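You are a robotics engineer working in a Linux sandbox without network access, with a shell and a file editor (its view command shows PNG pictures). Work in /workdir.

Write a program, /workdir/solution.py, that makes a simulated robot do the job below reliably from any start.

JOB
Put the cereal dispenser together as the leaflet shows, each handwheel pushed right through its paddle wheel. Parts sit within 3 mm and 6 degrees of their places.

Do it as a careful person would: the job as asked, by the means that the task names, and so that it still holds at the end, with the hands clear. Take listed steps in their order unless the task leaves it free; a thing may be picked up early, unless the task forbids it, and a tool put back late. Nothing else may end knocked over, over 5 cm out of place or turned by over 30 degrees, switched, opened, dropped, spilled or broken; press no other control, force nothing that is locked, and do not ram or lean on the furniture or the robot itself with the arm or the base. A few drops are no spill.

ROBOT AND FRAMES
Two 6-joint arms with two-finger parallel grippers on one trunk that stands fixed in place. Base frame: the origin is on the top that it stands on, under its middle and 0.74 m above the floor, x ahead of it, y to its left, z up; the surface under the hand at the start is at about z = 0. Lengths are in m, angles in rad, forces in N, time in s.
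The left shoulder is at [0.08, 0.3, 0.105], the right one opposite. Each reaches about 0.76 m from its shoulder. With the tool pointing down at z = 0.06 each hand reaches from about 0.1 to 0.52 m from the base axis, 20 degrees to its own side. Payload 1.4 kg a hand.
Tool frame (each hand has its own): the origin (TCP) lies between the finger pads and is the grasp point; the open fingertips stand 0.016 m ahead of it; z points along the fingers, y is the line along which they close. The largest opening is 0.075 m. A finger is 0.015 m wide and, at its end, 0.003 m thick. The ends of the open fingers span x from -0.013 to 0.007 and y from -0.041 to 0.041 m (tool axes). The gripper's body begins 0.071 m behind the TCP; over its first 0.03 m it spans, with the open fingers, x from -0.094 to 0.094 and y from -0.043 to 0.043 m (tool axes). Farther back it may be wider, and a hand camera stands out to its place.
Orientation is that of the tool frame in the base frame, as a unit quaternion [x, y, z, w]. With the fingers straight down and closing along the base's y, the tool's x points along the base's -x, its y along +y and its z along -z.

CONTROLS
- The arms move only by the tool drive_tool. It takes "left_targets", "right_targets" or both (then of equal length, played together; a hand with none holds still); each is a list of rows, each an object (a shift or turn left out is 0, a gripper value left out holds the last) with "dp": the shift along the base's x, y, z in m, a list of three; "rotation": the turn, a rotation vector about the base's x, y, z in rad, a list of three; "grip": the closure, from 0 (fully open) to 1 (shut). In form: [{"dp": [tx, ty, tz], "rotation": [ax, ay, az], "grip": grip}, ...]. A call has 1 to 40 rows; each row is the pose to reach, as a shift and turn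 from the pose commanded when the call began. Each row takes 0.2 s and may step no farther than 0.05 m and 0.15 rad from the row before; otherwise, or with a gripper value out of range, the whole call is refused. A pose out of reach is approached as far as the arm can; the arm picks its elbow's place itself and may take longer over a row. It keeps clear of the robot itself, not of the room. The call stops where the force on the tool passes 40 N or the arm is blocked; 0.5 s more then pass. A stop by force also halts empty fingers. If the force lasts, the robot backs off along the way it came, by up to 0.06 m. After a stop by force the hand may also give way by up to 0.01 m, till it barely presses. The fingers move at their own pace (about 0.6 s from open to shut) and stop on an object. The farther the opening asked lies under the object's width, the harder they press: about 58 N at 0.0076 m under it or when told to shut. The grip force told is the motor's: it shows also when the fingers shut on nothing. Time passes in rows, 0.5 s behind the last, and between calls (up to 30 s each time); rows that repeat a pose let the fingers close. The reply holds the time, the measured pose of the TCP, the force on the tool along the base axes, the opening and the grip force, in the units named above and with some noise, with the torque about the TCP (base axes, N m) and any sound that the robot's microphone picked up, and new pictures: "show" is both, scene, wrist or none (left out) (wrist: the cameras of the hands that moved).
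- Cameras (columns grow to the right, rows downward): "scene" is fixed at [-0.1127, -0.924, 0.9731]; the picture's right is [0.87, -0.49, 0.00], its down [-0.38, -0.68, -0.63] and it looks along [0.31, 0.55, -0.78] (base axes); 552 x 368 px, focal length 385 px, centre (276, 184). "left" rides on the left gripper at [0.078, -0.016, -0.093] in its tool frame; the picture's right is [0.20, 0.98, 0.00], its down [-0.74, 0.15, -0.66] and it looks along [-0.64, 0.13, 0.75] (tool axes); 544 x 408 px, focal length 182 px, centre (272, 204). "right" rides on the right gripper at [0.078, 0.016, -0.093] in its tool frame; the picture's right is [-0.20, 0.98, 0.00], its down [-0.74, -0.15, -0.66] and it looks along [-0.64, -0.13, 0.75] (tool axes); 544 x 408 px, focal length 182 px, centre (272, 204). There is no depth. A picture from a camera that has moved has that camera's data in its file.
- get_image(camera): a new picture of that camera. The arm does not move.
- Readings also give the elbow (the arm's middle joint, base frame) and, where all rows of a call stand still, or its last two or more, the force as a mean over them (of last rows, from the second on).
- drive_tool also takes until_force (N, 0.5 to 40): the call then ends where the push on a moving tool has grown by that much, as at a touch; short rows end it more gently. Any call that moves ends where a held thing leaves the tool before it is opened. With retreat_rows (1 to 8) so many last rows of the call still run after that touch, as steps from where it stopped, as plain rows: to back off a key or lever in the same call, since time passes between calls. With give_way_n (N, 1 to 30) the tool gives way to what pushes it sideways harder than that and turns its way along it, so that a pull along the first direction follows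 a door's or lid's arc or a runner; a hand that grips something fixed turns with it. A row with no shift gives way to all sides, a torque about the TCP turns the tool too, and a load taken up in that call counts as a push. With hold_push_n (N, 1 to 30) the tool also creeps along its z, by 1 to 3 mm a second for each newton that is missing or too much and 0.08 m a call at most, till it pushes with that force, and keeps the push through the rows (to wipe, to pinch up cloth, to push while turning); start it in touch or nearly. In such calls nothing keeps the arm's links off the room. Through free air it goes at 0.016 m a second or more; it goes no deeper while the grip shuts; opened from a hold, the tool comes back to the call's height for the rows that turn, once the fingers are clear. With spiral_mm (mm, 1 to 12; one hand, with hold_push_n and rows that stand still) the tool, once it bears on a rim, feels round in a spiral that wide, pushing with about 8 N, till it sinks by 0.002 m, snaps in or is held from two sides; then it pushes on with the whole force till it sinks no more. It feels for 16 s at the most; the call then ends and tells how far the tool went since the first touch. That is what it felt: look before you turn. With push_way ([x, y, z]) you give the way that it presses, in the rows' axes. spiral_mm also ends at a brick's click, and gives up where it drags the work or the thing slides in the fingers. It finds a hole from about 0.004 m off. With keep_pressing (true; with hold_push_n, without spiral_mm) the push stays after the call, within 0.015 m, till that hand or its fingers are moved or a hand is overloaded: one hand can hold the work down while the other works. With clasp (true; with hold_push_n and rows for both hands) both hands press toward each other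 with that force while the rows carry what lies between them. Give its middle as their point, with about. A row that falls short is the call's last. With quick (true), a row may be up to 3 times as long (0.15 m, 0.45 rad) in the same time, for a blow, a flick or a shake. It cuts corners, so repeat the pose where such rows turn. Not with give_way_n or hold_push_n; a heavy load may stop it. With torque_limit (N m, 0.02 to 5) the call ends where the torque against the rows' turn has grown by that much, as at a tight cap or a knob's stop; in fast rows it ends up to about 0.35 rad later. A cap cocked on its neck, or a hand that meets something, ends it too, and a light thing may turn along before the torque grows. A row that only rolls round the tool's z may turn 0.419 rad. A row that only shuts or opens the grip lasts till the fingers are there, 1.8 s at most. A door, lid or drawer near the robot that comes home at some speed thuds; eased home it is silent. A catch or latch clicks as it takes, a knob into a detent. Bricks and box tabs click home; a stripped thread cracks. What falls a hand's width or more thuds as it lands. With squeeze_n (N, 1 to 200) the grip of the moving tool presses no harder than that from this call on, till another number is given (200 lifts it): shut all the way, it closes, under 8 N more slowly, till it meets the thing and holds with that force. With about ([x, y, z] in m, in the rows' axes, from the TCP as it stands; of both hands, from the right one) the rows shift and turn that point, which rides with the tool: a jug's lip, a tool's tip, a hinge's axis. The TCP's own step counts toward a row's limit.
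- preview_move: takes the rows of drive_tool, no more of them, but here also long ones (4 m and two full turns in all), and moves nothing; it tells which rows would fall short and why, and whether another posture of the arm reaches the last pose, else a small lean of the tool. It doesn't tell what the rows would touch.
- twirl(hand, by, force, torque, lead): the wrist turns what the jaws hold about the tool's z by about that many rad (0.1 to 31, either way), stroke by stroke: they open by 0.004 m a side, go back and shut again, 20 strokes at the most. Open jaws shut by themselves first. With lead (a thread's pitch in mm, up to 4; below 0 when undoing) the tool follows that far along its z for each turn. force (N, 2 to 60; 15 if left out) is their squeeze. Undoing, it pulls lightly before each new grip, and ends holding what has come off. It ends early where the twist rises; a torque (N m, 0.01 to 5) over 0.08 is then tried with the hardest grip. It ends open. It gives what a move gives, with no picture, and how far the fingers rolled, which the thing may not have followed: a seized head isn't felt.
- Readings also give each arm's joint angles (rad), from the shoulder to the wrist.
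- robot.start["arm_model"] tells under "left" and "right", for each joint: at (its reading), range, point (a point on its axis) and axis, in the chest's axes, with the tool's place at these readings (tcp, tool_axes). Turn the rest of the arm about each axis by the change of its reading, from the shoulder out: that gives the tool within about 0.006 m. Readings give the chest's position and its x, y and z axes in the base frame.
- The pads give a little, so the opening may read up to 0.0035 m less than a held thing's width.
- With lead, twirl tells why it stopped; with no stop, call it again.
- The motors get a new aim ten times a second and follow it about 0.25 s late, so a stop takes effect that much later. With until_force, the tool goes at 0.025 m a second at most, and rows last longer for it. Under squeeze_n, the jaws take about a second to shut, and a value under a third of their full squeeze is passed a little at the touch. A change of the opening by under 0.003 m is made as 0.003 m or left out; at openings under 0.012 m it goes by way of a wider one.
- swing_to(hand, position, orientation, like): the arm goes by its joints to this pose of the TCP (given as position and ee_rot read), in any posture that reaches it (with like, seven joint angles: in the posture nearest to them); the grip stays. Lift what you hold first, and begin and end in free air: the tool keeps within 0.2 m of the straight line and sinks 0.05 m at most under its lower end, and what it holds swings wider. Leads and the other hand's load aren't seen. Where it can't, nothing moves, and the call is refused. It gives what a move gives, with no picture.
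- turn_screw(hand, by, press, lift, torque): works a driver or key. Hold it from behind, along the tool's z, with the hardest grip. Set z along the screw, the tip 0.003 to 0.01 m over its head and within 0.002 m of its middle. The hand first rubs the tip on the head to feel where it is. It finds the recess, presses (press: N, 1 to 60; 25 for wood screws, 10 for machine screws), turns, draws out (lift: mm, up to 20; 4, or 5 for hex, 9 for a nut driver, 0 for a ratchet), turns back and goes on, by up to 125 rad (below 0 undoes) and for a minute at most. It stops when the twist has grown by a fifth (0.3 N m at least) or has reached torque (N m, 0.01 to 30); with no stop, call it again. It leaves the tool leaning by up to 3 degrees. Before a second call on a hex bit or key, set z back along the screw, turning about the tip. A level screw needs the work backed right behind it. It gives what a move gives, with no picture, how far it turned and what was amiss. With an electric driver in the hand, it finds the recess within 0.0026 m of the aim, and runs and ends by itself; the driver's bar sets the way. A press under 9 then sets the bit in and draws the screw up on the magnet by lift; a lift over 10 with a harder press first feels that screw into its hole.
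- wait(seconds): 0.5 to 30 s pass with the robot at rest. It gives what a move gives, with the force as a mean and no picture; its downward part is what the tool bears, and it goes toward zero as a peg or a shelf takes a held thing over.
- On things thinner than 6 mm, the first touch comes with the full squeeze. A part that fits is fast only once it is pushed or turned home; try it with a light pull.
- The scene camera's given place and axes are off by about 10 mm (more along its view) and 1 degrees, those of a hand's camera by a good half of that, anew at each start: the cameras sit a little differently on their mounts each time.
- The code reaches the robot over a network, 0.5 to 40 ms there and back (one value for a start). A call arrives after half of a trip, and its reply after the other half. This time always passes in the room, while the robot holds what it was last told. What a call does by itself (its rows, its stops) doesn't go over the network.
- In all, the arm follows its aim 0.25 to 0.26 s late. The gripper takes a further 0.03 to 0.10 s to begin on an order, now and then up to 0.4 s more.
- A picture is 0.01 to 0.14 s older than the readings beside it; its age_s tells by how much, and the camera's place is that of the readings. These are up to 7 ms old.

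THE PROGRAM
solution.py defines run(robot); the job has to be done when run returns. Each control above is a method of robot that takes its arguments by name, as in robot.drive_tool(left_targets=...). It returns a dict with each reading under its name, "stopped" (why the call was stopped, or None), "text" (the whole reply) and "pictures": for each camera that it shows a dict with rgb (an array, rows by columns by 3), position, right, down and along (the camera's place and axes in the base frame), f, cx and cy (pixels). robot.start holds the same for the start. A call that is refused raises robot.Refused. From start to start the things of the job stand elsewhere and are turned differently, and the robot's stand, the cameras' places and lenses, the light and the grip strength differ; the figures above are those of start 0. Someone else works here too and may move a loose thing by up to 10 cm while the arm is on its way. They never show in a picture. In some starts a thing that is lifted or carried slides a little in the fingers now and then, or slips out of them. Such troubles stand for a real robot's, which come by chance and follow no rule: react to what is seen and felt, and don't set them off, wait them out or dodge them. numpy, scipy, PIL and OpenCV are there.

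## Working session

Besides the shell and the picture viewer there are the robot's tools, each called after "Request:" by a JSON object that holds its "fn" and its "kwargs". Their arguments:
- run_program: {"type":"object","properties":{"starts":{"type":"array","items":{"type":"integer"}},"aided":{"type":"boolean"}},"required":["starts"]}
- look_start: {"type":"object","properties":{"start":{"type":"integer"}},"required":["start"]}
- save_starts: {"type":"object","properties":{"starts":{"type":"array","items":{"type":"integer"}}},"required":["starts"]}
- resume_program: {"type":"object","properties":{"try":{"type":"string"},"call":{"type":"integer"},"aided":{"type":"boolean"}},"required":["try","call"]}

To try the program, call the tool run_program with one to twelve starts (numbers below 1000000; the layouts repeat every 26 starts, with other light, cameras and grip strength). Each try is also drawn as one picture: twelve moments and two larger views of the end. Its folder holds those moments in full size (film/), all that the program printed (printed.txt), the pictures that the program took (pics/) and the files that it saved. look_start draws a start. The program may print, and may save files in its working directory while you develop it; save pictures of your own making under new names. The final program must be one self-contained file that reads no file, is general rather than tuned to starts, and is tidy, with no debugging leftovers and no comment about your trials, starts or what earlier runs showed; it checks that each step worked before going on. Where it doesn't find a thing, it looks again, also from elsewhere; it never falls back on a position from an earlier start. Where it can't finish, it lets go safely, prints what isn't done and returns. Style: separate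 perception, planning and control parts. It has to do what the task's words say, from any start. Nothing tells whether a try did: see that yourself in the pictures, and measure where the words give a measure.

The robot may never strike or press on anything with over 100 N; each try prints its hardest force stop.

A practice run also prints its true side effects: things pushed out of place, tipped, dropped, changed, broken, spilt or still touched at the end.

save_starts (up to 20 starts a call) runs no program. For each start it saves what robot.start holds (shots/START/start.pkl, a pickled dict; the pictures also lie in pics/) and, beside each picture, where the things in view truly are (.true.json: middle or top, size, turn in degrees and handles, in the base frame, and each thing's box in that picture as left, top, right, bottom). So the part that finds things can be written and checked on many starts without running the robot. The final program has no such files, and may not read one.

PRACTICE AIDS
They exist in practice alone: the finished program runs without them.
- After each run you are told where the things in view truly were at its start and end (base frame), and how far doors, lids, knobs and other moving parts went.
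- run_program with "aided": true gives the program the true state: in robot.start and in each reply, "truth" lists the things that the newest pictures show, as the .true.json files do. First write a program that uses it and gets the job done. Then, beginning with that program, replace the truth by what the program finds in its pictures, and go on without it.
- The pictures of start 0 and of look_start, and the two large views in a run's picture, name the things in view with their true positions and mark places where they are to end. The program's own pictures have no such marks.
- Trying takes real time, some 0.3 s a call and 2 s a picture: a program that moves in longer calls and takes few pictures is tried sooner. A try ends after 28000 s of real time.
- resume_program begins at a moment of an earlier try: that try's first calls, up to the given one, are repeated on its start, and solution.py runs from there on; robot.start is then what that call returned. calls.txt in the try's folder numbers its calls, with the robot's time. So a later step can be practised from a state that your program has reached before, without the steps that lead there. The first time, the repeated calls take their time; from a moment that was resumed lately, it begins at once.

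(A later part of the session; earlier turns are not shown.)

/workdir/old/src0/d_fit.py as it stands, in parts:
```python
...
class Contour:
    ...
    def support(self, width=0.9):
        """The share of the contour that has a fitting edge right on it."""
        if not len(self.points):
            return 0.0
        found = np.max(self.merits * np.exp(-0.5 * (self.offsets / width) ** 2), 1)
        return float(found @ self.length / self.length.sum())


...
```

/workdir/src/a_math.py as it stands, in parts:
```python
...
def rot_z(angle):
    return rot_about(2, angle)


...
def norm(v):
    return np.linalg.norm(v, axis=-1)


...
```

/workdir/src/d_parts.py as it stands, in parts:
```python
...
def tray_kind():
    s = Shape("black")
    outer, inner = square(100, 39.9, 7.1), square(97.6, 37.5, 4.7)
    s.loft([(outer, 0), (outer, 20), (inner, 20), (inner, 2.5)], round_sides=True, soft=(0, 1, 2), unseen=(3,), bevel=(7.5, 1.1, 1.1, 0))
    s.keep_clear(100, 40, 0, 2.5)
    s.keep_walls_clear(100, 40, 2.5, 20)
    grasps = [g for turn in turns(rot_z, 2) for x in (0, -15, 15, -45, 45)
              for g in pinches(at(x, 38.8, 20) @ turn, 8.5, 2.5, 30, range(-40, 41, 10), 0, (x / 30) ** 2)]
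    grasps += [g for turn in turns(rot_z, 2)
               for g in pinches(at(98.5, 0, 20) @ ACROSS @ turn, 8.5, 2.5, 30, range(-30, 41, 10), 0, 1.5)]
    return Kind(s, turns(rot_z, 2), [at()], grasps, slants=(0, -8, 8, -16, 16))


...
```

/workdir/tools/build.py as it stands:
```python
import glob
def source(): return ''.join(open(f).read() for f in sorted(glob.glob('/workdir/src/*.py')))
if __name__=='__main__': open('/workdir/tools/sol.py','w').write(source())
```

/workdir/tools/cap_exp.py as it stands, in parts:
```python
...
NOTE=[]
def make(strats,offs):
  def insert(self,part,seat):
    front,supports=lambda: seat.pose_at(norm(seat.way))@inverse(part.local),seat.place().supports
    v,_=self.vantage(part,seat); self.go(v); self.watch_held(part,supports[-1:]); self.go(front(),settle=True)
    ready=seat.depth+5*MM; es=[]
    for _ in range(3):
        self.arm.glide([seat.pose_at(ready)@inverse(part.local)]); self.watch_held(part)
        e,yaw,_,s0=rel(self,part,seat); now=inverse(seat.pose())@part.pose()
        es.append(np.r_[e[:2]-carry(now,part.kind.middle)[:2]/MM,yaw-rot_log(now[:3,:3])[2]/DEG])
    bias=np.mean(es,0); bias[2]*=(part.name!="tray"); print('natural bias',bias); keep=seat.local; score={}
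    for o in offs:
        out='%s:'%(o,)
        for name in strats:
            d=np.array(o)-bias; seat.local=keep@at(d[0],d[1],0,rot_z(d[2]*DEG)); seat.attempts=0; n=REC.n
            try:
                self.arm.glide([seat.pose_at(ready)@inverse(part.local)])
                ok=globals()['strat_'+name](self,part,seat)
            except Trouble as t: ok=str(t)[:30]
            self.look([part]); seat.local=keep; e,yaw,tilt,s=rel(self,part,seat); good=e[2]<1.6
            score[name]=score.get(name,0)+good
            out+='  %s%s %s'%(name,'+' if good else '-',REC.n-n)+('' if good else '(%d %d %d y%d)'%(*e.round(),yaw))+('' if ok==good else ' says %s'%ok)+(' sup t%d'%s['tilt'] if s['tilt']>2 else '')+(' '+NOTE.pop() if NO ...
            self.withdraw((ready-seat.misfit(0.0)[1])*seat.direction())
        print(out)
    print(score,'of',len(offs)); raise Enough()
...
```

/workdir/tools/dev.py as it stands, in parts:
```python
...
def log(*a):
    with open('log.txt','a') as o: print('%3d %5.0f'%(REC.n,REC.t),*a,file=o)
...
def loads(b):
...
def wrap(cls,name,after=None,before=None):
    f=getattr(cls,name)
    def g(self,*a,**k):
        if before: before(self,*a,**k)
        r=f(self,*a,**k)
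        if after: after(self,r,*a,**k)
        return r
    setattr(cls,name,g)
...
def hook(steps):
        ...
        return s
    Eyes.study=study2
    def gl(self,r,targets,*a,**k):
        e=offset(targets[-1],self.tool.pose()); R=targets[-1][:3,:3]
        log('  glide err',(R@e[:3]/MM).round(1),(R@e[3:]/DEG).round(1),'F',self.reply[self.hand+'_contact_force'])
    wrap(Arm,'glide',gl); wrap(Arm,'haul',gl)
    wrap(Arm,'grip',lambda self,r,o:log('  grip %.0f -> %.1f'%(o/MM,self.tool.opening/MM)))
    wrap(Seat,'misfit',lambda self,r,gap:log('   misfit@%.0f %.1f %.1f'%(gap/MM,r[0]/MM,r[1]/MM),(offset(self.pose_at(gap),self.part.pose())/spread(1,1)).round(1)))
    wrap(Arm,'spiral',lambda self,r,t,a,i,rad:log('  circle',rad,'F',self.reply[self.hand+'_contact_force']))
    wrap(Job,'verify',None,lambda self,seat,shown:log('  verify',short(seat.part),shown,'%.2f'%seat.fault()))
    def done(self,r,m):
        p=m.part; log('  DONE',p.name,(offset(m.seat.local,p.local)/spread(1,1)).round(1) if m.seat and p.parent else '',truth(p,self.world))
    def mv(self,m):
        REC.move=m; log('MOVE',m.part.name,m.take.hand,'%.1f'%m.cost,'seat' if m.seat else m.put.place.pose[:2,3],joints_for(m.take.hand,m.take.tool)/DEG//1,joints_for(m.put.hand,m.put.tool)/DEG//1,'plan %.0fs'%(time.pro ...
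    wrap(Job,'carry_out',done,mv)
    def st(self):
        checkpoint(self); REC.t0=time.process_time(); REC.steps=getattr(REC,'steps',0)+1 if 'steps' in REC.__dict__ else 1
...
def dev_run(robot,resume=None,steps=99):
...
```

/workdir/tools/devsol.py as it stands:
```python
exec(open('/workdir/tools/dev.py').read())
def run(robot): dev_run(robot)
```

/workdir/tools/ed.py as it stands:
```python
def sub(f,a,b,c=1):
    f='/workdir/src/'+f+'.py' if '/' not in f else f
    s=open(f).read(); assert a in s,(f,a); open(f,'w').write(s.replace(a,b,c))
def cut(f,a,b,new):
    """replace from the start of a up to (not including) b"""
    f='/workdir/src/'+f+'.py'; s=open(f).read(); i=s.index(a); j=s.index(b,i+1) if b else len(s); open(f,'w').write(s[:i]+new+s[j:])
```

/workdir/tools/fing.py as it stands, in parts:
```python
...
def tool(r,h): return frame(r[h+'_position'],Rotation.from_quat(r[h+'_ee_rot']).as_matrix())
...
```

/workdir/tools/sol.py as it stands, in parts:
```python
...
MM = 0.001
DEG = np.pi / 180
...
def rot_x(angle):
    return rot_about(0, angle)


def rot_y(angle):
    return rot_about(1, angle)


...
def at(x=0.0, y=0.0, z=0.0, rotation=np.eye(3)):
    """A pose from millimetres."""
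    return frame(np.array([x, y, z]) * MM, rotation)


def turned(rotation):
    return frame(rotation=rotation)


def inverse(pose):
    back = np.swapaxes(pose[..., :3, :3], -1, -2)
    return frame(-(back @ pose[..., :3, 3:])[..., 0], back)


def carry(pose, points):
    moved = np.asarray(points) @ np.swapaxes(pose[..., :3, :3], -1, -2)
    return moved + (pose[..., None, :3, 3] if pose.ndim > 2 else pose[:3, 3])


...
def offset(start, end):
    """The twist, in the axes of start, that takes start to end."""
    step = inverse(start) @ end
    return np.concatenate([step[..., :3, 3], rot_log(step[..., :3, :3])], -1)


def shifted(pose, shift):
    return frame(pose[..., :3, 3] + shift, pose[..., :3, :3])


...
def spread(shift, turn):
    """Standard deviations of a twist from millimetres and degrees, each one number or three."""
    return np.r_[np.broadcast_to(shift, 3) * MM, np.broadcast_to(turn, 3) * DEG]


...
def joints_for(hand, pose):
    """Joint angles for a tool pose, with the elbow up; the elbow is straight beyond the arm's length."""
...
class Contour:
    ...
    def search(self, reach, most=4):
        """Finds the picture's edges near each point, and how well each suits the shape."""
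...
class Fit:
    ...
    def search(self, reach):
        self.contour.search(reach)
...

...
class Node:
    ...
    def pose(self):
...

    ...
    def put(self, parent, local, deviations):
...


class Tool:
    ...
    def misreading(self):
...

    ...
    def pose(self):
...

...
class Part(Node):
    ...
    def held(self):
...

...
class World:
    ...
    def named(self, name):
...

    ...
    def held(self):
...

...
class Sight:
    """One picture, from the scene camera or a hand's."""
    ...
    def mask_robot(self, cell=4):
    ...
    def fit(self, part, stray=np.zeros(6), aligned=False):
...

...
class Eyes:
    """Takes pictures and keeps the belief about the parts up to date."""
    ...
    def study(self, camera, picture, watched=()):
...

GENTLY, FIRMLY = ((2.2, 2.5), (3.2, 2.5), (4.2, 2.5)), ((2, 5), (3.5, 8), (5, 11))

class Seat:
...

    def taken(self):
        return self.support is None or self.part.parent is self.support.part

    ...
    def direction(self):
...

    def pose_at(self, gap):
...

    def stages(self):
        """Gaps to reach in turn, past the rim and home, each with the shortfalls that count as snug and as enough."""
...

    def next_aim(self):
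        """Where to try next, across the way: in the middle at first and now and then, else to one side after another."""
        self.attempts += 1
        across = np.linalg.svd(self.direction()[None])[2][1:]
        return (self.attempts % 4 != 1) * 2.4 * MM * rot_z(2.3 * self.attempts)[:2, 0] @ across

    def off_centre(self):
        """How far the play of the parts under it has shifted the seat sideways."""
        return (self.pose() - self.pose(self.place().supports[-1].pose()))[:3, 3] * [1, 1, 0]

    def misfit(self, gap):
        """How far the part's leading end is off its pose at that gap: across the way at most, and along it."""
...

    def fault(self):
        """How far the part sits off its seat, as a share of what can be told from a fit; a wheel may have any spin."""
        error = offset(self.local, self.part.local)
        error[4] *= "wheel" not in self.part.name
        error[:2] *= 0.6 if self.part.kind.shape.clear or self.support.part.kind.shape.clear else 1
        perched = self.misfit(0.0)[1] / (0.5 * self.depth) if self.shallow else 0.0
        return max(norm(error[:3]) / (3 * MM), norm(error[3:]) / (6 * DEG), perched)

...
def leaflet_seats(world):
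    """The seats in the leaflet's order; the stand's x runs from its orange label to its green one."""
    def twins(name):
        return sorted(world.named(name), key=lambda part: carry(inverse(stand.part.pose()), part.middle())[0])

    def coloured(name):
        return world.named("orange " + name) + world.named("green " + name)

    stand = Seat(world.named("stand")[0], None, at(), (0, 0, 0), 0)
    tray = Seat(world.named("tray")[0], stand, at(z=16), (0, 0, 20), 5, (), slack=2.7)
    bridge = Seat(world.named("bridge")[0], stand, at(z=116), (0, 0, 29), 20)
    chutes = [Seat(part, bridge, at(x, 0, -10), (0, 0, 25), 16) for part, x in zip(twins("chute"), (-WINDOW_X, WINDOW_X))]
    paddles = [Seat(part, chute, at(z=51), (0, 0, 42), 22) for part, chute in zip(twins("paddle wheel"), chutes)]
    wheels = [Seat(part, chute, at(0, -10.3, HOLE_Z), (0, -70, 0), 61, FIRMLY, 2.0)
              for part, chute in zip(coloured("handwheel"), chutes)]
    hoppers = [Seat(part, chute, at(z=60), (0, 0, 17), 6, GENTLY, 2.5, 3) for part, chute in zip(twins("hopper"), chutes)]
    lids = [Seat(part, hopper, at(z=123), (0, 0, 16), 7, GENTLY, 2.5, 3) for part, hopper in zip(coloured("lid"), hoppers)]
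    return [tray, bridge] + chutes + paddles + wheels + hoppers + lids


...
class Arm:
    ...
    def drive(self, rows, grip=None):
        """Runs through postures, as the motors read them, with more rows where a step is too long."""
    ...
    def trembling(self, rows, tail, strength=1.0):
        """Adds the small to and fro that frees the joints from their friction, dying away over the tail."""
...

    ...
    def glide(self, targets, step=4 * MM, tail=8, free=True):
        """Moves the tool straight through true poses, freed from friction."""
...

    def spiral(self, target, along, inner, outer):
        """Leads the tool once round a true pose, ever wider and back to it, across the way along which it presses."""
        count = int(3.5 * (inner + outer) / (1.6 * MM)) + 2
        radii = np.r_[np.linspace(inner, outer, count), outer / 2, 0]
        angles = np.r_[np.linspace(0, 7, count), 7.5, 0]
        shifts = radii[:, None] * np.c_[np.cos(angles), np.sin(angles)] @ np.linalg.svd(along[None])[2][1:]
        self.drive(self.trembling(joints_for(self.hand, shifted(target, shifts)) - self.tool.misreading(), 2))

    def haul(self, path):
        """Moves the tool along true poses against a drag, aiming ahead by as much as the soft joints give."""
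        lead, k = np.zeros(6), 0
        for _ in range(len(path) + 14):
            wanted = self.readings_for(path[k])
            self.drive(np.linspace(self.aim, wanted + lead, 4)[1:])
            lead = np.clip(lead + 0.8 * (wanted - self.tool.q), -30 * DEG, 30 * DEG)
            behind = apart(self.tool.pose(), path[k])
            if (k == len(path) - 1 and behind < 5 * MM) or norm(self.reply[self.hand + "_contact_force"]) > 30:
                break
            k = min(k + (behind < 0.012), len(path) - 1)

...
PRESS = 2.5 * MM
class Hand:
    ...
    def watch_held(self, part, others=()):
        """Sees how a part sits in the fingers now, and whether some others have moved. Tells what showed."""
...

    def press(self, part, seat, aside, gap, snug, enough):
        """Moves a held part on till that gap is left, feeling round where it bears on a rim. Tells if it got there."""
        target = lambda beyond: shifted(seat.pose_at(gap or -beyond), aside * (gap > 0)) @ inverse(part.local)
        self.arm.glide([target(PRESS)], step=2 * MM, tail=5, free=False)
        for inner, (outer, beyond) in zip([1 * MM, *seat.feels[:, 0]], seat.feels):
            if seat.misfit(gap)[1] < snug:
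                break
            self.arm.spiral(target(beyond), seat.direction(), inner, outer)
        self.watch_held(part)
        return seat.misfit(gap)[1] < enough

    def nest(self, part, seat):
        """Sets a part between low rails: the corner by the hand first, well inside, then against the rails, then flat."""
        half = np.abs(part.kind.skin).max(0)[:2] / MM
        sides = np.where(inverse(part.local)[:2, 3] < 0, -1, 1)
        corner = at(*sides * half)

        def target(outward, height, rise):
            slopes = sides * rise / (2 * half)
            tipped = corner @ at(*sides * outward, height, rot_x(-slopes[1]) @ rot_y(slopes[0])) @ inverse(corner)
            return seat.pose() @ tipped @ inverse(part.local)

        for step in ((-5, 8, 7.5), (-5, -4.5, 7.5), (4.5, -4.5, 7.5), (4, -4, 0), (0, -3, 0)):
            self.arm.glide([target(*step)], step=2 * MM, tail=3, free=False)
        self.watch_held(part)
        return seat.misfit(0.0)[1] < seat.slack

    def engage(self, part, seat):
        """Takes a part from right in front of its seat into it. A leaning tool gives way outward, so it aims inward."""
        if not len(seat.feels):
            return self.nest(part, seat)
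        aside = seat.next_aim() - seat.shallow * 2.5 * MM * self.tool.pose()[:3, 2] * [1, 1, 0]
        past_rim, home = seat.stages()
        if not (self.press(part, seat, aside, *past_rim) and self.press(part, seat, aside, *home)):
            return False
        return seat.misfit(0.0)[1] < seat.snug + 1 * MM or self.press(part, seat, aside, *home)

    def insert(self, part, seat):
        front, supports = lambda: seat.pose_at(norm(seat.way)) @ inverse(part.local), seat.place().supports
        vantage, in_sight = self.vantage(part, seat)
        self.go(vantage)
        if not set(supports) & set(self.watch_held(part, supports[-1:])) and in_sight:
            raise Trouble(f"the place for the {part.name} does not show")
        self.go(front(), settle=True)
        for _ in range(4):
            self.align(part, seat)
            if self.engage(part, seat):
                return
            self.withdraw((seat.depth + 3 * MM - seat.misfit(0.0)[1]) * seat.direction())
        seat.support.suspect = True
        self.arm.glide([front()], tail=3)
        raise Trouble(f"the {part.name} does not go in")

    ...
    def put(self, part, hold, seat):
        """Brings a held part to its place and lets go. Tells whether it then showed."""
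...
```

```bash
cd /workdir && export OMP_NUM_THREADS=1 && cat > /tmp/t.py <<'E'
exec(open('/workdir/tools/dev.py').read())
import re
tip=np.array([(6, 0, 16), (-3, 0, 16), (-11, 0, 11), (-29, 0, -11)])*MM
ims=[]
for d in sorted(glob.glob('/workdir/runs/04[2-7]*')+glob.glob('/workdir/runs/05[01]*')):
    try: L=open(d+'/log.txt').read().split('\n')
    except: continue
    cur=None
    for l in L:
        w=l.split()
        if 'MOVE' in l: cur=re.search('left|right',l)[0] if 'tray' in l and 'seat' in l else None; n=0
        elif cur and 'look '+cur in l:
            W,cam,pic,wat,T=loads(open(d+'/look_%d_%s.pkl'%(int(w[0]),cur),'rb').read())
            if not W.held(): continue
            n+=1
            if n==4:
                p=W.held()[0]; G=inverse(p.local); t=carry(G,tip); tt=[x for x in T if 'tray' in x['name']][0]; side=np.sign(G[1,3])
                if pic['rgb'].ndim<3: pic['rgb']=cv2.imdecode(pic['rgb'],1)
                St=W.named('stand')[0].pose()
                def state(pose):
                    e=offset(St@at(z=16),pose)/spread(1,1); return 'z %.1f sag %.1f'%(e[2],side*e[3])
                s=Sight(W,cam,pic); s.mask_robot(); out=''; base=p.local; b=state(p.pose())
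                for a in (0,2,4,6):
                    p.local=turned(rot_x(a*DEG*np.sign((base[:3,:3]@[0,-side,0])[1])))@base
                    p.local=shifted(p.local,np.array([0,0,-a*0.7*MM]))
                    f=s.fit(p,spread((2,.5,3),(2,2,1))); out+=' | %s ev %.0f'%(state(s.camera.pose()@f.pose),f.evidence)
                print(d[-12:],w[0],'tip %.1f'%(t[:,2].min()/MM),'TRUE z %.0f tilt %d ext %.0f'%(tt['centre'][2]/MM-26,tt['tilt'],np.diff(tt['foot_top_z'])[0]/MM),'BEL',b,out)
E
python3 /tmp/t.py; COLS=2 python3 tools/relook.py 051 101,136 1.6
```

```text
/042_start13 107 tip 10.6 TRUE z 11 tilt 3 ext 26 BEL z 7.8 sag 0.1  | z 6.7 sag -1.3 ev 121 | z 9.9 sag 4.3 ev 126 | z 10.0 sag 4.4 ev 127 | z 10.1 sag 4.6 ev 126
/042_start24 34 tip 6.3 TRUE z 8 tilt 1 ext 21 BEL z 7.4 sag 0.2  | z 7.5 sag 0.4 ev 134 | z 7.6 sag 0.5 ev 134 | z 7.7 sag 0.7 ev 131 | z 7.9 sag 0.8 ev 128
/042_start25 62 tip 7.0 TRUE z 9 tilt 1 ext 23 BEL z 8.4 sag 0.1  | z 7.7 sag -2.2 ev 110 | z 7.9 sag -0.5 ev 115 | z 8.1 sag -0.2 ev 113 | z 12.4 sag 3.5 ev 107
s/042_start3 83 tip 7.2 TRUE z 8 tilt 1 ext 23 BEL z 8.7 sag -0.2  | z 8.8 sag 0.1 ev 122 | z 9.0 sag 0.3 ev 121 | z 9.1 sag 0.4 ev 119 | z 9.3 sag 0.6 ev 117
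s/042_start6 97 tip 5.8 TRUE z 10 tilt 1 ext 21 BEL z 9.2 sag -0.4  | z 9.8 sag 0.3 ev 124 | z 10.1 sag 0.6 ev 124 | z 10.5 sag 1.0 ev 124 | z 10.8 sag 1.3 ev 122
s/043_start1 86 tip 7.0 TRUE z 7 tilt 1 ext 22 BEL z 6.6 sag 0.0  | z 6.5 sag 0.2 ev 129 | z 6.7 sag 0.4 ev 129 | z 6.8 sag 0.6 ev 127 | z 6.9 sag 0.8 ev 124
047_start262 99 tip 18.0 TRUE z 11 tilt 1 ext 22 BEL z 10.2 sag 0.2  | z 10.2 sag -0.2 ev 131 | z 10.3 sag -0.0 ev 130 | z 10.5 sag 0.1 ev 128 | z 10.6 sag 0.3 ev 126
047_start269 89 tip 6.4 TRUE z 10 tilt 0 ext 20 BEL z 7.9 sag -0.2  | z 5.5 sag -4.3 ev 119 | z 5.6 sag -4.1 ev 116 | z 5.7 sag -4.1 ev 112 | z 8.8 sag 1.5 ev 107
047_start270 94 tip 8.7 TRUE z 10 tilt 0 ext 21 BEL z 8.8 sag 0.0  | z 5.9 sag -4.9 ev 100 | z 8.8 sag 0.1 ev 102 | z 9.0 sag 0.3 ev 101 | z 9.1 sag 0.5 ev 98
047_start270 156 tip 9.2 TRUE z 4 tilt 1 ext 22 BEL z 0.7 sag -0.1  | z 1.6 sag -1.0 ev 126 | z 1.8 sag -0.7 ev 125 | z 2.1 sag -0.4 ev 123 | z 2.5 sag 0.0 ev 120
047_start271 136 tip 10.3 TRUE z 10 tilt 2 ext 24 BEL z 8.9 sag 0.2  | z 7.9 sag -1.1 ev 138 | z 8.1 sag -0.9 ev 136 | z 9.9 sag 3.1 ev 144 | z 10.0 sag 3.3 ev 142
047_start272 80 tip 6.9 TRUE z 9 tilt 0 ext 21 BEL z 9.0 sag 0.0  | z 9.2 sag 0.3 ev 139 | z 9.3 sag 0.4 ev 138 | z 9.4 sag 0.6 ev 137 | z 9.5 sag 0.8 ev 134
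047_start276 141 tip 5.6 TRUE z 9 tilt 1 ext 22 BEL z 8.9 sag 0.2  | z 8.8 sag -0.2 ev 113 | z 9.0 sag 0.4 ev 112 | z 9.8 sag 2.3 ev 110 | z 10.0 sag 2.9 ev 108
047_start280 88 tip 12.2 TRUE z 9 tilt 4 ext 29 BEL z 9.3 sag 0.1  | z 5.7 sag -1.0 ev 99 | z 14.0 sag 8.1 ev 112 | z 14.2 sag 8.3 ev 116 | z 14.4 sag 8.5 ev 119
047_start281 141 tip 12.0 TRUE z 11 tilt 0 ext 21 BEL z 9.0 sag -0.3  | z 9.5 sag -0.1 ev 86 | z 9.9 sag 0.7 ev 85 | z 10.3 sag 1.4 ev 85 | z 11.3 sag 2.6 ev 79
047_start283 109 tip 6.3 TRUE z 9 tilt 0 ext 21 BEL z 8.6 sag 0.4  | z 5.8 sag -3.8 ev 104 | z 9.0 sag 1.2 ev 108 | z 9.1 sag 1.3 ev 107 | z 9.2 sag 1.5 ev 95
050_start270 92 tip 5.8 TRUE z 8 tilt 0 ext 20 BEL z 8.7 sag 0.5  | z 8.8 sag 0.8 ev 104 | z 9.0 sag 0.9 ev 103 | z 9.1 sag 1.0 ev 102 | z 9.2 sag 1.3 ev 90
051_start270 97 tip 15.2 TRUE z 12 tilt 3 ext 25 BEL z 11.5 sag 0.2  | z 10.7 sag -1.1 ev 114 | z 11.0 sag -0.7 ev 112 | z 11.3 sag -0.4 ev 110 | z 11.7 sag 0.1 ev 105
101 br 0.50/46 ch 0.34/61 st 0.45/192 tr 0.65/214
136 br 0.60/28 ch 0.33/58 st 0.58/238 tr 0.67/214
```

View /workdir/view/a.png

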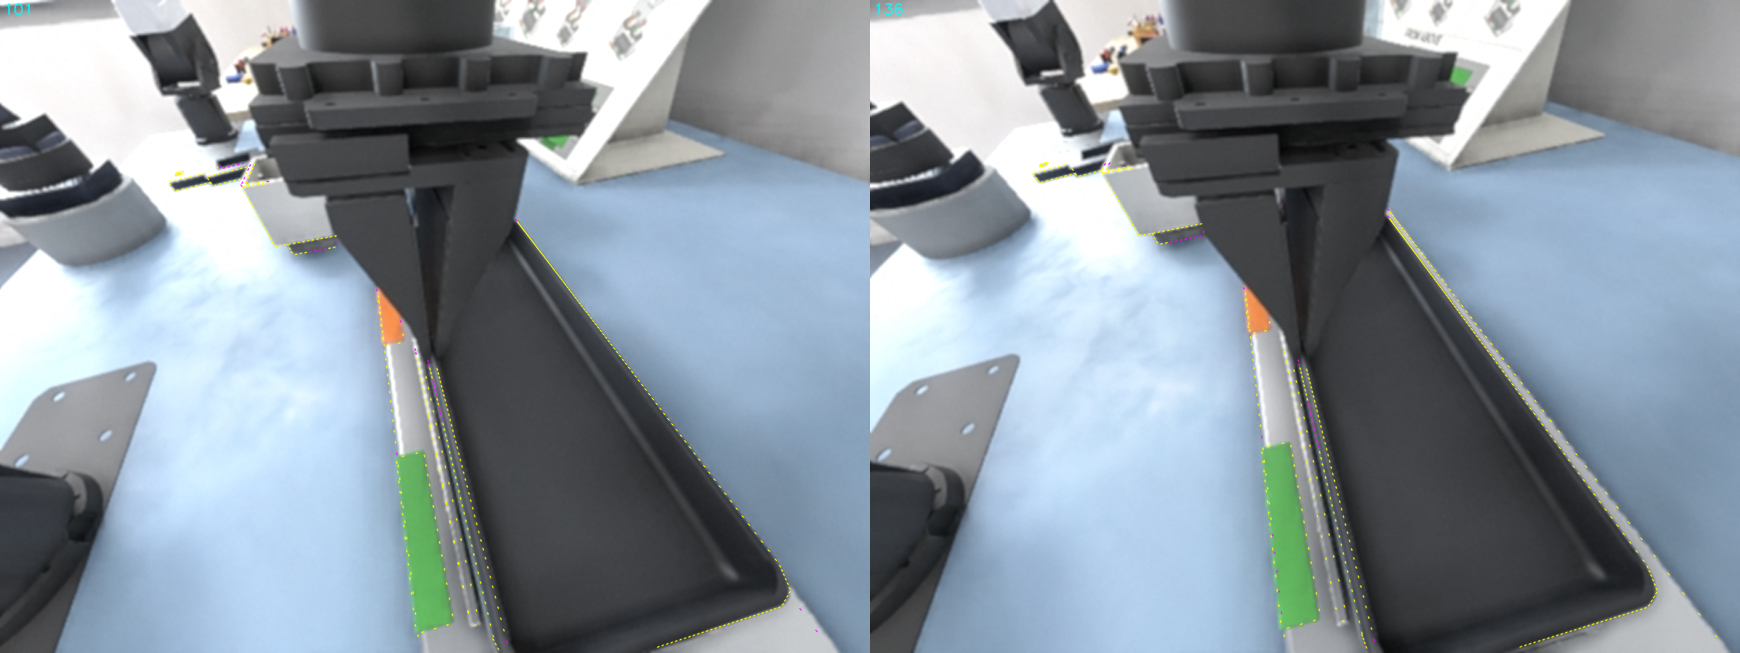

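```bash
cd /workdir && sed -i 's/@ turn, 8.5, 2.5, 30/@ turn, 10.5, 2.5, 30/' src/d_parts.py && python3 tools/build.py && cat > solution.py <<'E'
exec(open('/workdir/tools/cap_exp.py').read())
def nest3(self,part,seat,steps,flip):
    half = np.abs(part.kind.skin).max(0)[:2] / MM
    sides = np.where(inverse(part.local)[:2, 3] < 0, -1, 1)*flip
    corner = at(*sides * half)
    def target(outward, height, rise):
        slopes = sides * rise / (2 * half)
        tipped = corner @ at(*sides * outward, height, rot_x(-slopes[1]) @ rot_y(slopes[0])) @ inverse(corner)
        return seat.pose() @ tipped @ inverse(part.local)
    for step in steps:
        self.arm.glide([target(*step)], step=2 * MM, tail=2, free=False)
    self.watch_held(part)
    NOTE.append('%.1f t%.0f'%(seat.misfit(0.0)[1]/MM,carry(inverse(part.local),[0,0,.016])[2]/MM))
    return seat.misfit(0.0)[1] < 3.3*MM
def strat_F(self,part,seat): return nest3(self,part,seat,((-4,11,8),(-4,-1,8),(4.5,-0.5,8),(4,-1,0),(2.5,-1,(0,-5))),(1,-1))
def strat_G(self,part,seat): return nest3(self,part,seat,((-4,11,8),(-4,-1,8),(4.5,-0.5,8),(4,-1,(0,5)),((1,4),-1,(0,-5))),(-1,-1))
def run(robot):
    make('FG',[(0,0,0),(1.5,1.5,0),(-1.5,1.5,.7),(1.5,-1.5,-.7),(-1.5,-1.5,0),(0,2.5,-.7),(0,-2.5,.7),(2.5,0,.7),(-2.5,0,-.7)]); dev_run(robot,('047_start270',76))
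E
sed -i "s/'(%d %d %d y%d)'%(\*e.round(),yaw)/'(%d %d %d y%d t%d)'%(*e.round(),yaw,tilt)/" tools/cap_exp.py
```

```text
(no output)
```

Request:
{"fn": "resume_program", "kwargs": {"try": "047_start270", "call": 76, "aided": true}}

```text
start 270: the program ran to its end; ended at 502 s after 184 calls; force stops 0; side effects: cd tray is still touched; picture: runs/052_start270/film.png
truly, at the start (base frame, m): dispenser stand middle [0.281, -0.296, 0.065], turned -99.0 degrees; crumb tray middle [0.199, -0.778, 0.01], turned 1.0 degrees; dispenser bridge middle [0.236, 0.173, 0.006], turned -8.0 degrees; dispenser chute middle [0.205, -0.094, 0.033], turned -95.0 degrees; paddle wheel middle [0.174, -0.014, 0.019], turned -92.0 degrees; orange handwheel middle [0.217, 0.062, 0.017], turned -90.0 degrees; cereal hopper middle [0.332, -0.08, 0.065], turned -87.0 degrees; orange hopper lid middle [0.347, 0.04, 0.016], turned -86.0 degrees; dispenser chute middle [0.112, -0.474, 0.033], turned -74.0 degrees; paddle wheel middle [0.156, -0.579, 0.019], turned -93.0 degrees; green handwheel middle [0.217, -0.662, 0.017], turned -90.0 degrees; cereal hopper middle [0.347, -0.515, 0.065], turned -90.0 degrees; green hopper lid middle [0.361, -0.64, 0.016], turned -96.0 degrees; dispenser leaflet middle [0.586, 0.094, 0.133], turned -93.0 degrees; card deck middle [0.585, 0.62, 0.01], turned -83.0 degrees
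truly, at the end (base frame, m): dispenser stand middle [0.299, -0.296, 0.065], turned -97.0 degrees; crumb tray middle [0.299, -0.295, 0.03], turned 83.0 degrees; dispenser bridge middle [0.17, 0.142, 0.006], turned 10.0 degrees; dispenser chute middle [0.205, -0.094, 0.033], turned -95.0 degrees; cereal hopper middle [0.332, -0.08, 0.065], turned -87.0 degrees; orange hopper lid middle [0.347, 0.04, 0.016], turned -86.0 degrees; dispenser chute middle [0.112, -0.474, 0.033], turned -74.0 degrees; paddle wheel middle [0.156, -0.579, 0.019], turned -93.0 degrees; green handwheel middle [0.217, -0.662, 0.017], turned -90.0 degrees; cereal hopper middle [0.347, -0.515, 0.065], turned -90.0 degrees; green hopper lid middle [0.361, -0.64, 0.016], turned -96.0 degrees
natural bias [-0.63  0.19 -0.  ]
(0, 0, 0):  F+ 8 -0.1 t11  G+ 8 0.7 t10
(1.5, 1.5, 0):  F+ 8 0.6 t10  G+ 8 0.8 t10
(-1.5, 1.5, 0.7):  F- 8(-5 8 5 y1 t2) 6.7 t11  G+ 8 0.7 t10
(1.5, -1.5, -0.7):  F+ 8 1.3 t10  G+ 8 0.4 t10
(-1.5, -1.5, 0):  F- 8(-1 1 2 y0 t1) says True 2.2 t10  G+ 8 0.6 t10
(0, 2.5, -0.7):  F+ 8 0.9 t9  G- 8(-4 14 5 y-1 t4) 8.7 t8
(0, -2.5, 0.7):  F- 8(-1 -1 7 y2 t3) 8.6 t8  G- 8(-1 0 2 y1 t3) 4.0 t7
(2.5, 0, 0.7):  F- 8(1 0 2 y1 t3) 3.7 t7  G- 8(1 0 2 y1 t3) 3.8 t7
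(-2.5, 0, -0.7):  F- 8(-1 1 2 y0 t3) 5.0 t9  G- 8(-1 0 2 y0 t3) 5.1 t9
{'F': np.int64(4), 'G': np.int64(5)} of 9
```

```bash
cd /workdir && export OMP_NUM_THREADS=1 && cat > /tmp/t3.py <<'E'
exec(open('/workdir/tools/dev.py').read())
import re
P=[at()]+[at(0,s*1.5,2.5,rot_x(s*3.6*DEG)) for s in(-1,1)]+[at(s*2,0,2.5,rot_y(-s*1.4*DEG)) for s in(-1,1)]
for d in sorted(glob.glob('/workdir/runs/04[2-7]*')):
    try: L=open(d+'/log.txt').read().split('\n')
    except: continue
    k=[i for i,l in enumerate(L) if 'DONE tray' in l and re.search(r' 2[6-9]\. *\] yaw',l)]
    if not k: continue
    looks=[l for l in L[:k[-1]] if 'look right' in l or 'look left' in l][-2:]+[l for l in L[k[-1]:] if 'look right' in l and ' br ' in l and ' st ' in l][:1]
    out=''
    for l in looks:
        w=l.split(); W,cam,pic,wat,T=loads(open(d+'/look_%d_%s.pkl'%(int(w[0]),w[3]),'rb').read())
        if pic['rgb'].ndim<3: pic['rgb']=cv2.imdecode(pic['rgb'],1)
        p=W.named('tray')[0]; p.known=False; W.parts.remove(p)
        s=Eyes(None,W).study(cam,pic,[]); W.parts.append(p); p.known=True; ev=[]
        for h in P:
            p.put(W.named('stand')[0],at(z=16)@h,spread((1,0.7,0.3),(0.3,0.2,0.5))); f=s.fit(p); ev.append(f.evidence)
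        out+=' | %s %3.0f: %s'%(w[0],ev[0],(np.array(ev[1:])-ev[0]).round().astype(int))
    print(d[-12:],out)
E
python3 /tmp/t3.py
```

```text
/042_start13  | 117  92: [-13   4 -24 -18] | 119  96: [-31 -15 -12  -8] | 133   8: [ 6 -2  0  0]
/042_start24  | 44 125: [-16 -69 -34 -36] | 46  85: [-15 -39 -15  -5] | 104  47: [  1 -23  -2  -8]
/042_start25  | 74 101: [-24  11  -9  -5] | 76  68: [-4  1 15  5] | 115  39: [ -8  -3  -1 -10]
s/042_start3  | 93  95: [ -5 -16  -8 -16] | 95  81: [-19 -37 -11  -1]
s/042_start6  | 107 102: [-49   7  -8 -12] | 109  75: [-27 -36 -11 -11] | 141  13: [ -2  -5 -12  -3]
s/043_start1  | 96 118: [ -5 -32 -36 -14] | 98  75: [  6 -33 -10  -8]
047_start262  | 121  99: [ -2 -32 -15   4] | 123  78: [  5 -31  -4   0]
047_start269  | 128 103: [-40  17 -11 -20] | 130  78: [-10 -27  -7 -18] | 144  42: [-10   0  -2  -8]
047_start270  | 160  97: [  3  12   3 -10] | 162  46: [38 15  5  0] | 174  33: [ 2 -3 -5 -1]
047_start271  | 146 108: [  7 -33  -4 -33] | 148  77: [-10 -42 -11 -10] | 197  42: [-32   7 -23  -5]
047_start272  | 92  55: [-48   0  -4  -2] | 94  82: [  4 -40 -10  -2] | 145   7: [-1 -4 -5 -1]
047_start276  | 156 105: [ -6 -26 -24 -29] | 158  83: [ -6 -40 -14 -16] | 171  48: [-4  5  6  4]
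047_start280  | 102 136: [-14 -58 -22 -43] | 104  69: [ -2 -36 -11  -3] | 140  66: [ -6 -22 -18  -6]
047_start281  | 153  71: [ -4   0 -19   8] | 155  51: [ 1  6  4 -2] | 166  84: [-18 -29 -11 -16]
047_start283  | 123 106: [ -2 -75 -38 -18] | 125  92: [-15 -37 -19 -12] | 160  12: [ 7 -5 -6  0]
```

```bash
cd /workdir && rm -rf old/src052 && cp -r src old/src052 && grep -h 'misfit@0' runs/052*/log.txt | awk 'NR%4==1' | cut -c1-90; cat > /tmp/e.py <<'E'
exec(open('/workdir/tools/ed.py').read())
cut('m_control','    def spiral(self','    def haul(','''    def sweep(self, poses):
        """Leads the tool through true poses that lie close together, one for each row."""
        self.drive(self.trembling(joints_for(self.hand, poses) - self.tool.misreading(), 2))

''')
cut('n_handle','    def press(self','    def insert(','''    def press(self, part, seat, aside, gap, snug, enough):
        """Moves a held part on till that gap is left, feeling round where it bears on a rim. Tells if it got there."""
        target = lambda beyond: shifted(seat.pose_at(gap or -beyond), aside * (gap > 0))
        self.arm.glide([target(PRESS) @ inverse(part.local)], step=2 * MM, tail=5, free=False)
        for inner, (outer, beyond) in zip([1 * MM, *seat.feels[:, 0]], seat.feels):
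            if seat.misfit(gap)[1] < snug:
                break
            self.arm.sweep(seat.spiral(target(beyond), inner, outer) @ inverse(part.local))
        self.watch_held(part)
        return seat.misfit(gap)[1] < enough

    def nest(self, part, seat):
        """Sets a part between low rails: its far corner first, well inside, then against the rails, the held wall last."""
        half, hand = np.abs(part.kind.skin).max(0)[:2] / MM, inverse(part.local)[:2, 3] / MM
        sides, held = np.where(hand < 0, 1, -1), np.abs(hand) > 0.8 * half
        corner = at(*sides * half)
        for outward, height, rise in ((-4 - held, 11, 8), (-4 - held, -1.5, 8), (4.5, -1, 8), (4, -1, 5 * held), (1 + 2.5 * held, -1, -4 * held)):
            slopes = sides * rise / (2 * half)
            tipped = corner @ at(*sides * outward, height, rot_x(-slopes[1]) @ rot_y(slopes[0])) @ inverse(corner)
            self.arm.glide([seat.pose() @ tipped @ inverse(part.local)], step=2 * MM, tail=2, free=False)
        self.watch_held(part)
        across, along = seat.misfit(0.0)
        return along < seat.snug or (along < seat.slack and across < seat.snug)

    def engage(self, part, seat):
        """Takes a part from right in front of its seat into it."""
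        if not len(seat.feels):
            return self.nest(part, seat)
        aside = seat.next_aim() + seat.lead * self.tool.pose()[:3, 2] * [1, 1, 0]
        past_rim, home = seat.stages()
        if not (self.press(part, seat, aside, *past_rim) and self.press(part, seat, aside, *home)):
            return False
        return seat.misfit(0.0)[1] < seat.snug + 1 * MM or self.press(part, seat, aside, *home)

''')
cut('k_plan','GENTLY, FIRMLY','    def taken(','''GENTLY, FIRMLY = ((2.2, 2.5), (3.4, 2.5), (4.6, 2.5)), ((2, 5), (3.5, 8), (5, 11))


class Seat:
    """Where a part belongs on its support. It comes in against the way, engaging over the last depth of it.

    Till it is snug, the hand feels round in spirals, each with a radius and an aim beyond the seat; a part that has
    none is set between rails. The hand lets go if no more than the slack is left. A leaning tool aims ahead by the
    lead, as it sags under a load and gives way when it presses. All is in millimetres.
    """

    def __init__(self, part, support, local, way, depth, feels=GENTLY, snug=3.0, slack=4.0, lead=0.0):
        self.part, self.support, self.local = part, support, local
        self.way, self.depth, self.feels = (np.array(size) * MM for size in (way, depth, feels))
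        self.snug, self.slack, self.lead = snug * MM, slack * MM, lead * MM
        self.shallow, self.attempts, self.suspect, self.sound = depth < 10, 0, False, False
        self.play = spread((1, 1, 0.4), (0.4, 15 if "wheel" in part.name else 0.4, 0.07 / part.kind.radius))

''')
cut('k_plan','    def next_aim(','    def off_centre(','''    def across(self, radii, angles):
        """Shifts across the way."""
        return np.stack([radii * np.cos(angles), radii * np.sin(angles)], -1) @ np.linalg.svd(self.direction()[None])[2][1:]

    def next_aim(self):
        """Where to try next: in the middle at first and now and then, else to one side after another."""
        self.attempts += 1
        return self.across((self.attempts % 4 != 1) * 2.4 * MM, 2.3 * self.attempts)

    def spiral(self, middle, inner, outer):
        """Poses that go once round a pose, ever wider and back to it; on a shallow seat they turn to and fro as well."""
        count = int(3.5 * (inner + outer) / (1.5 * MM)) + 2
        shifts = self.across(np.r_[np.linspace(inner, outer, count), outer / 2, 0], np.r_[np.linspace(0, 7, count), 7.5, 0])
        wiggles = self.shallow * 3 * DEG * np.r_[np.sin(0.9 * np.arange(count + 1)), 0]
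        return shifted(middle @ turned(rot_z(wiggles)), shifts)

''')
sub('k_plan','''        return max(norm(error[:3]) / (3 * MM), norm(error[3:]) / (6 * DEG), perched)''','''        on_rail = abs(error[3]) / (1.7 * DEG) if not len(self.feels) else 0.0
        return max(norm(error[:3]) / (3 * MM), norm(error[3:]) / (6 * DEG), perched, on_rail)''')
sub('k_plan','5, (), slack=2.7)','5, (), 3, 5.5)')
sub('k_plan','6, GENTLY, 2.5, 3)','6, GENTLY, 2.5, 3, 2.5)')
sub('k_plan','7, GENTLY, 2.5, 3)','7, GENTLY, 2.5, 3, -2.5)')
sub('/workdir/tools/dev.py',"wrap(Arm,'spiral',lambda self,r,t,a,i,rad:log('  circle',rad,'F'","wrap(Arm,'sweep',lambda self,r,p:log('  circle',len(p),'F'")
E
python3 /tmp/e.py && python3 tools/build.py && cp tools/devsol.py solution.py; cat src/a_math.py | sed -n 1,128p | grep -A6 'def shifted\|def turned\|def frame'; cat tools/sm
```

```text
105   204    misfit@0 2.1 -0.1 [-1.   1.3 -1.7  3.4  0.4 -0.3]
114   222    misfit@0 2.7 0.7 [-1.2  1.8 -0.4  3.   0.1  0.3]
124   239    misfit@0 2.0 0.5 [ 1.1  1.6 -0.8  2.6  0.5  0.1]
141   274    misfit@0 10.2 6.7 [-3.8  8.8  4.   4.9  1.2  0.3]
150   291    misfit@0 0.9 0.7 [ 0.2  0.2 -0.3  2.5  0.2 -0.4]
160   308    misfit@0 1.5 1.0 [-1.   1.  -0.4  3.   0.4  0.1]
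177   343    misfit@0 2.9 2.2 [ 0.2  2.4  1.   3.  -0.2 -0.3]
186   360    misfit@0 3.1 0.6 [-0.3  2.5 -0.8  2.7  0.5  0.4]
196   377    misfit@0 0.7 0.8 [ 0.5  0.4 -0.   1.8  0.3 -0.1]
213   412    misfit@0 3.5 8.6 [-1.2  1.5  7.3  3.1  0.3  0.9]
222   429    misfit@0 2.9 4.0 [-1.4  2.4  2.7  3.3  0.2 -0.1]
232   447    misfit@0 1.8 3.7 [ 0.5 -0.4  2.5  2.8  0.3  0.6]
249   482    misfit@0 1.6 5.0 [0.8 0.1 3.8 2.5 0.4 0.6]
258   500    misfit@0 1.9 5.1 [ 1.1 -0.7  3.8  2.7  0.4  0.3]
def frame(position=(0, 0, 0), rotation=np.eye(3)):
    pose = np.zeros(np.broadcast_shapes(np.shape(position)[:-1], np.shape(rotation)[:-2]) + (4, 4))
    pose[..., :3, :3], pose[..., :3, 3], pose[..., 3, 3] = rotation, position, 1
    return pose


def at(x=0.0, y=0.0, z=0.0, rotation=np.eye(3)):
--
def turned(rotation):
    return frame(rotation=rotation)


def inverse(pose):
    back = np.swapaxes(pose[..., :3, :3], -1, -2)
    return frame(-(back @ pose[..., :3, 3:])[..., 0], back)
--
def shifted(pose, shift):
    return frame(pose[..., :3, 3] + shift, pose[..., :3, :3])


def blend(start, end, share):
    return nudged(start, share * offset(start, end))

#!/bin/bash
# sm run : one summary per start
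for d in /workdir/runs/$1*; do echo "== $(basename $d) $(tail -1 $d/log.txt | cut -c1-10)"; python3 - $d <<'P'
import sys,re
out=[];end=[]
for l in open(sys.argv[1]+'/log.txt'):
    w=l.split()
    if len(w)<3: continue
    if w[2]=='MOVE':
        m=re.match(r'.*MOVE (.*) (left|right) \S+ (seat)?',l); out.append(''.join(x[0] for x in m[1].split()) if ' ' in m[1] else m[1][:2]); out[-1]+=('' if m[3] else '>')+m[2][0].upper()
    elif w[2] in('TROUBLE','STOPPING'): out.append('\n  !%s %s\n '%(w[0],l.split(w[2])[1].split(' T [')[0].strip()[:100]))
    elif w[2]=='FINISHED': out.append('FIN')
    elif w[2]=='END':
        v=[float(x) for x in l.split('[')[1].split(']')[0].split()]; e=sum(x*x for x in v)**.5; end.append('%s%.1f'%(w[3],e)+('/'+w[-1] if float(w[-1])>.7 else ''))
txt=' '.join(out).split('\n'); res=[]; last=None; n=0
for t in txt:
    key=re.sub(r'!\d+ ','',t).strip()
    if t.strip().startswith('!'):
        if key==last: n+=1; res[-1]=first+' x%d'%(n+1); continue
        last=key; n=0; first=t; res.append(t)
    elif len(t.split())>1 or not res: res.append(t); last=None
print(' '+'\n'.join(res)); print('  END',' '.join(end))
P
grep -v "^Trying" $d/printed.txt | tail -3 | cut -c1-200; done
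```

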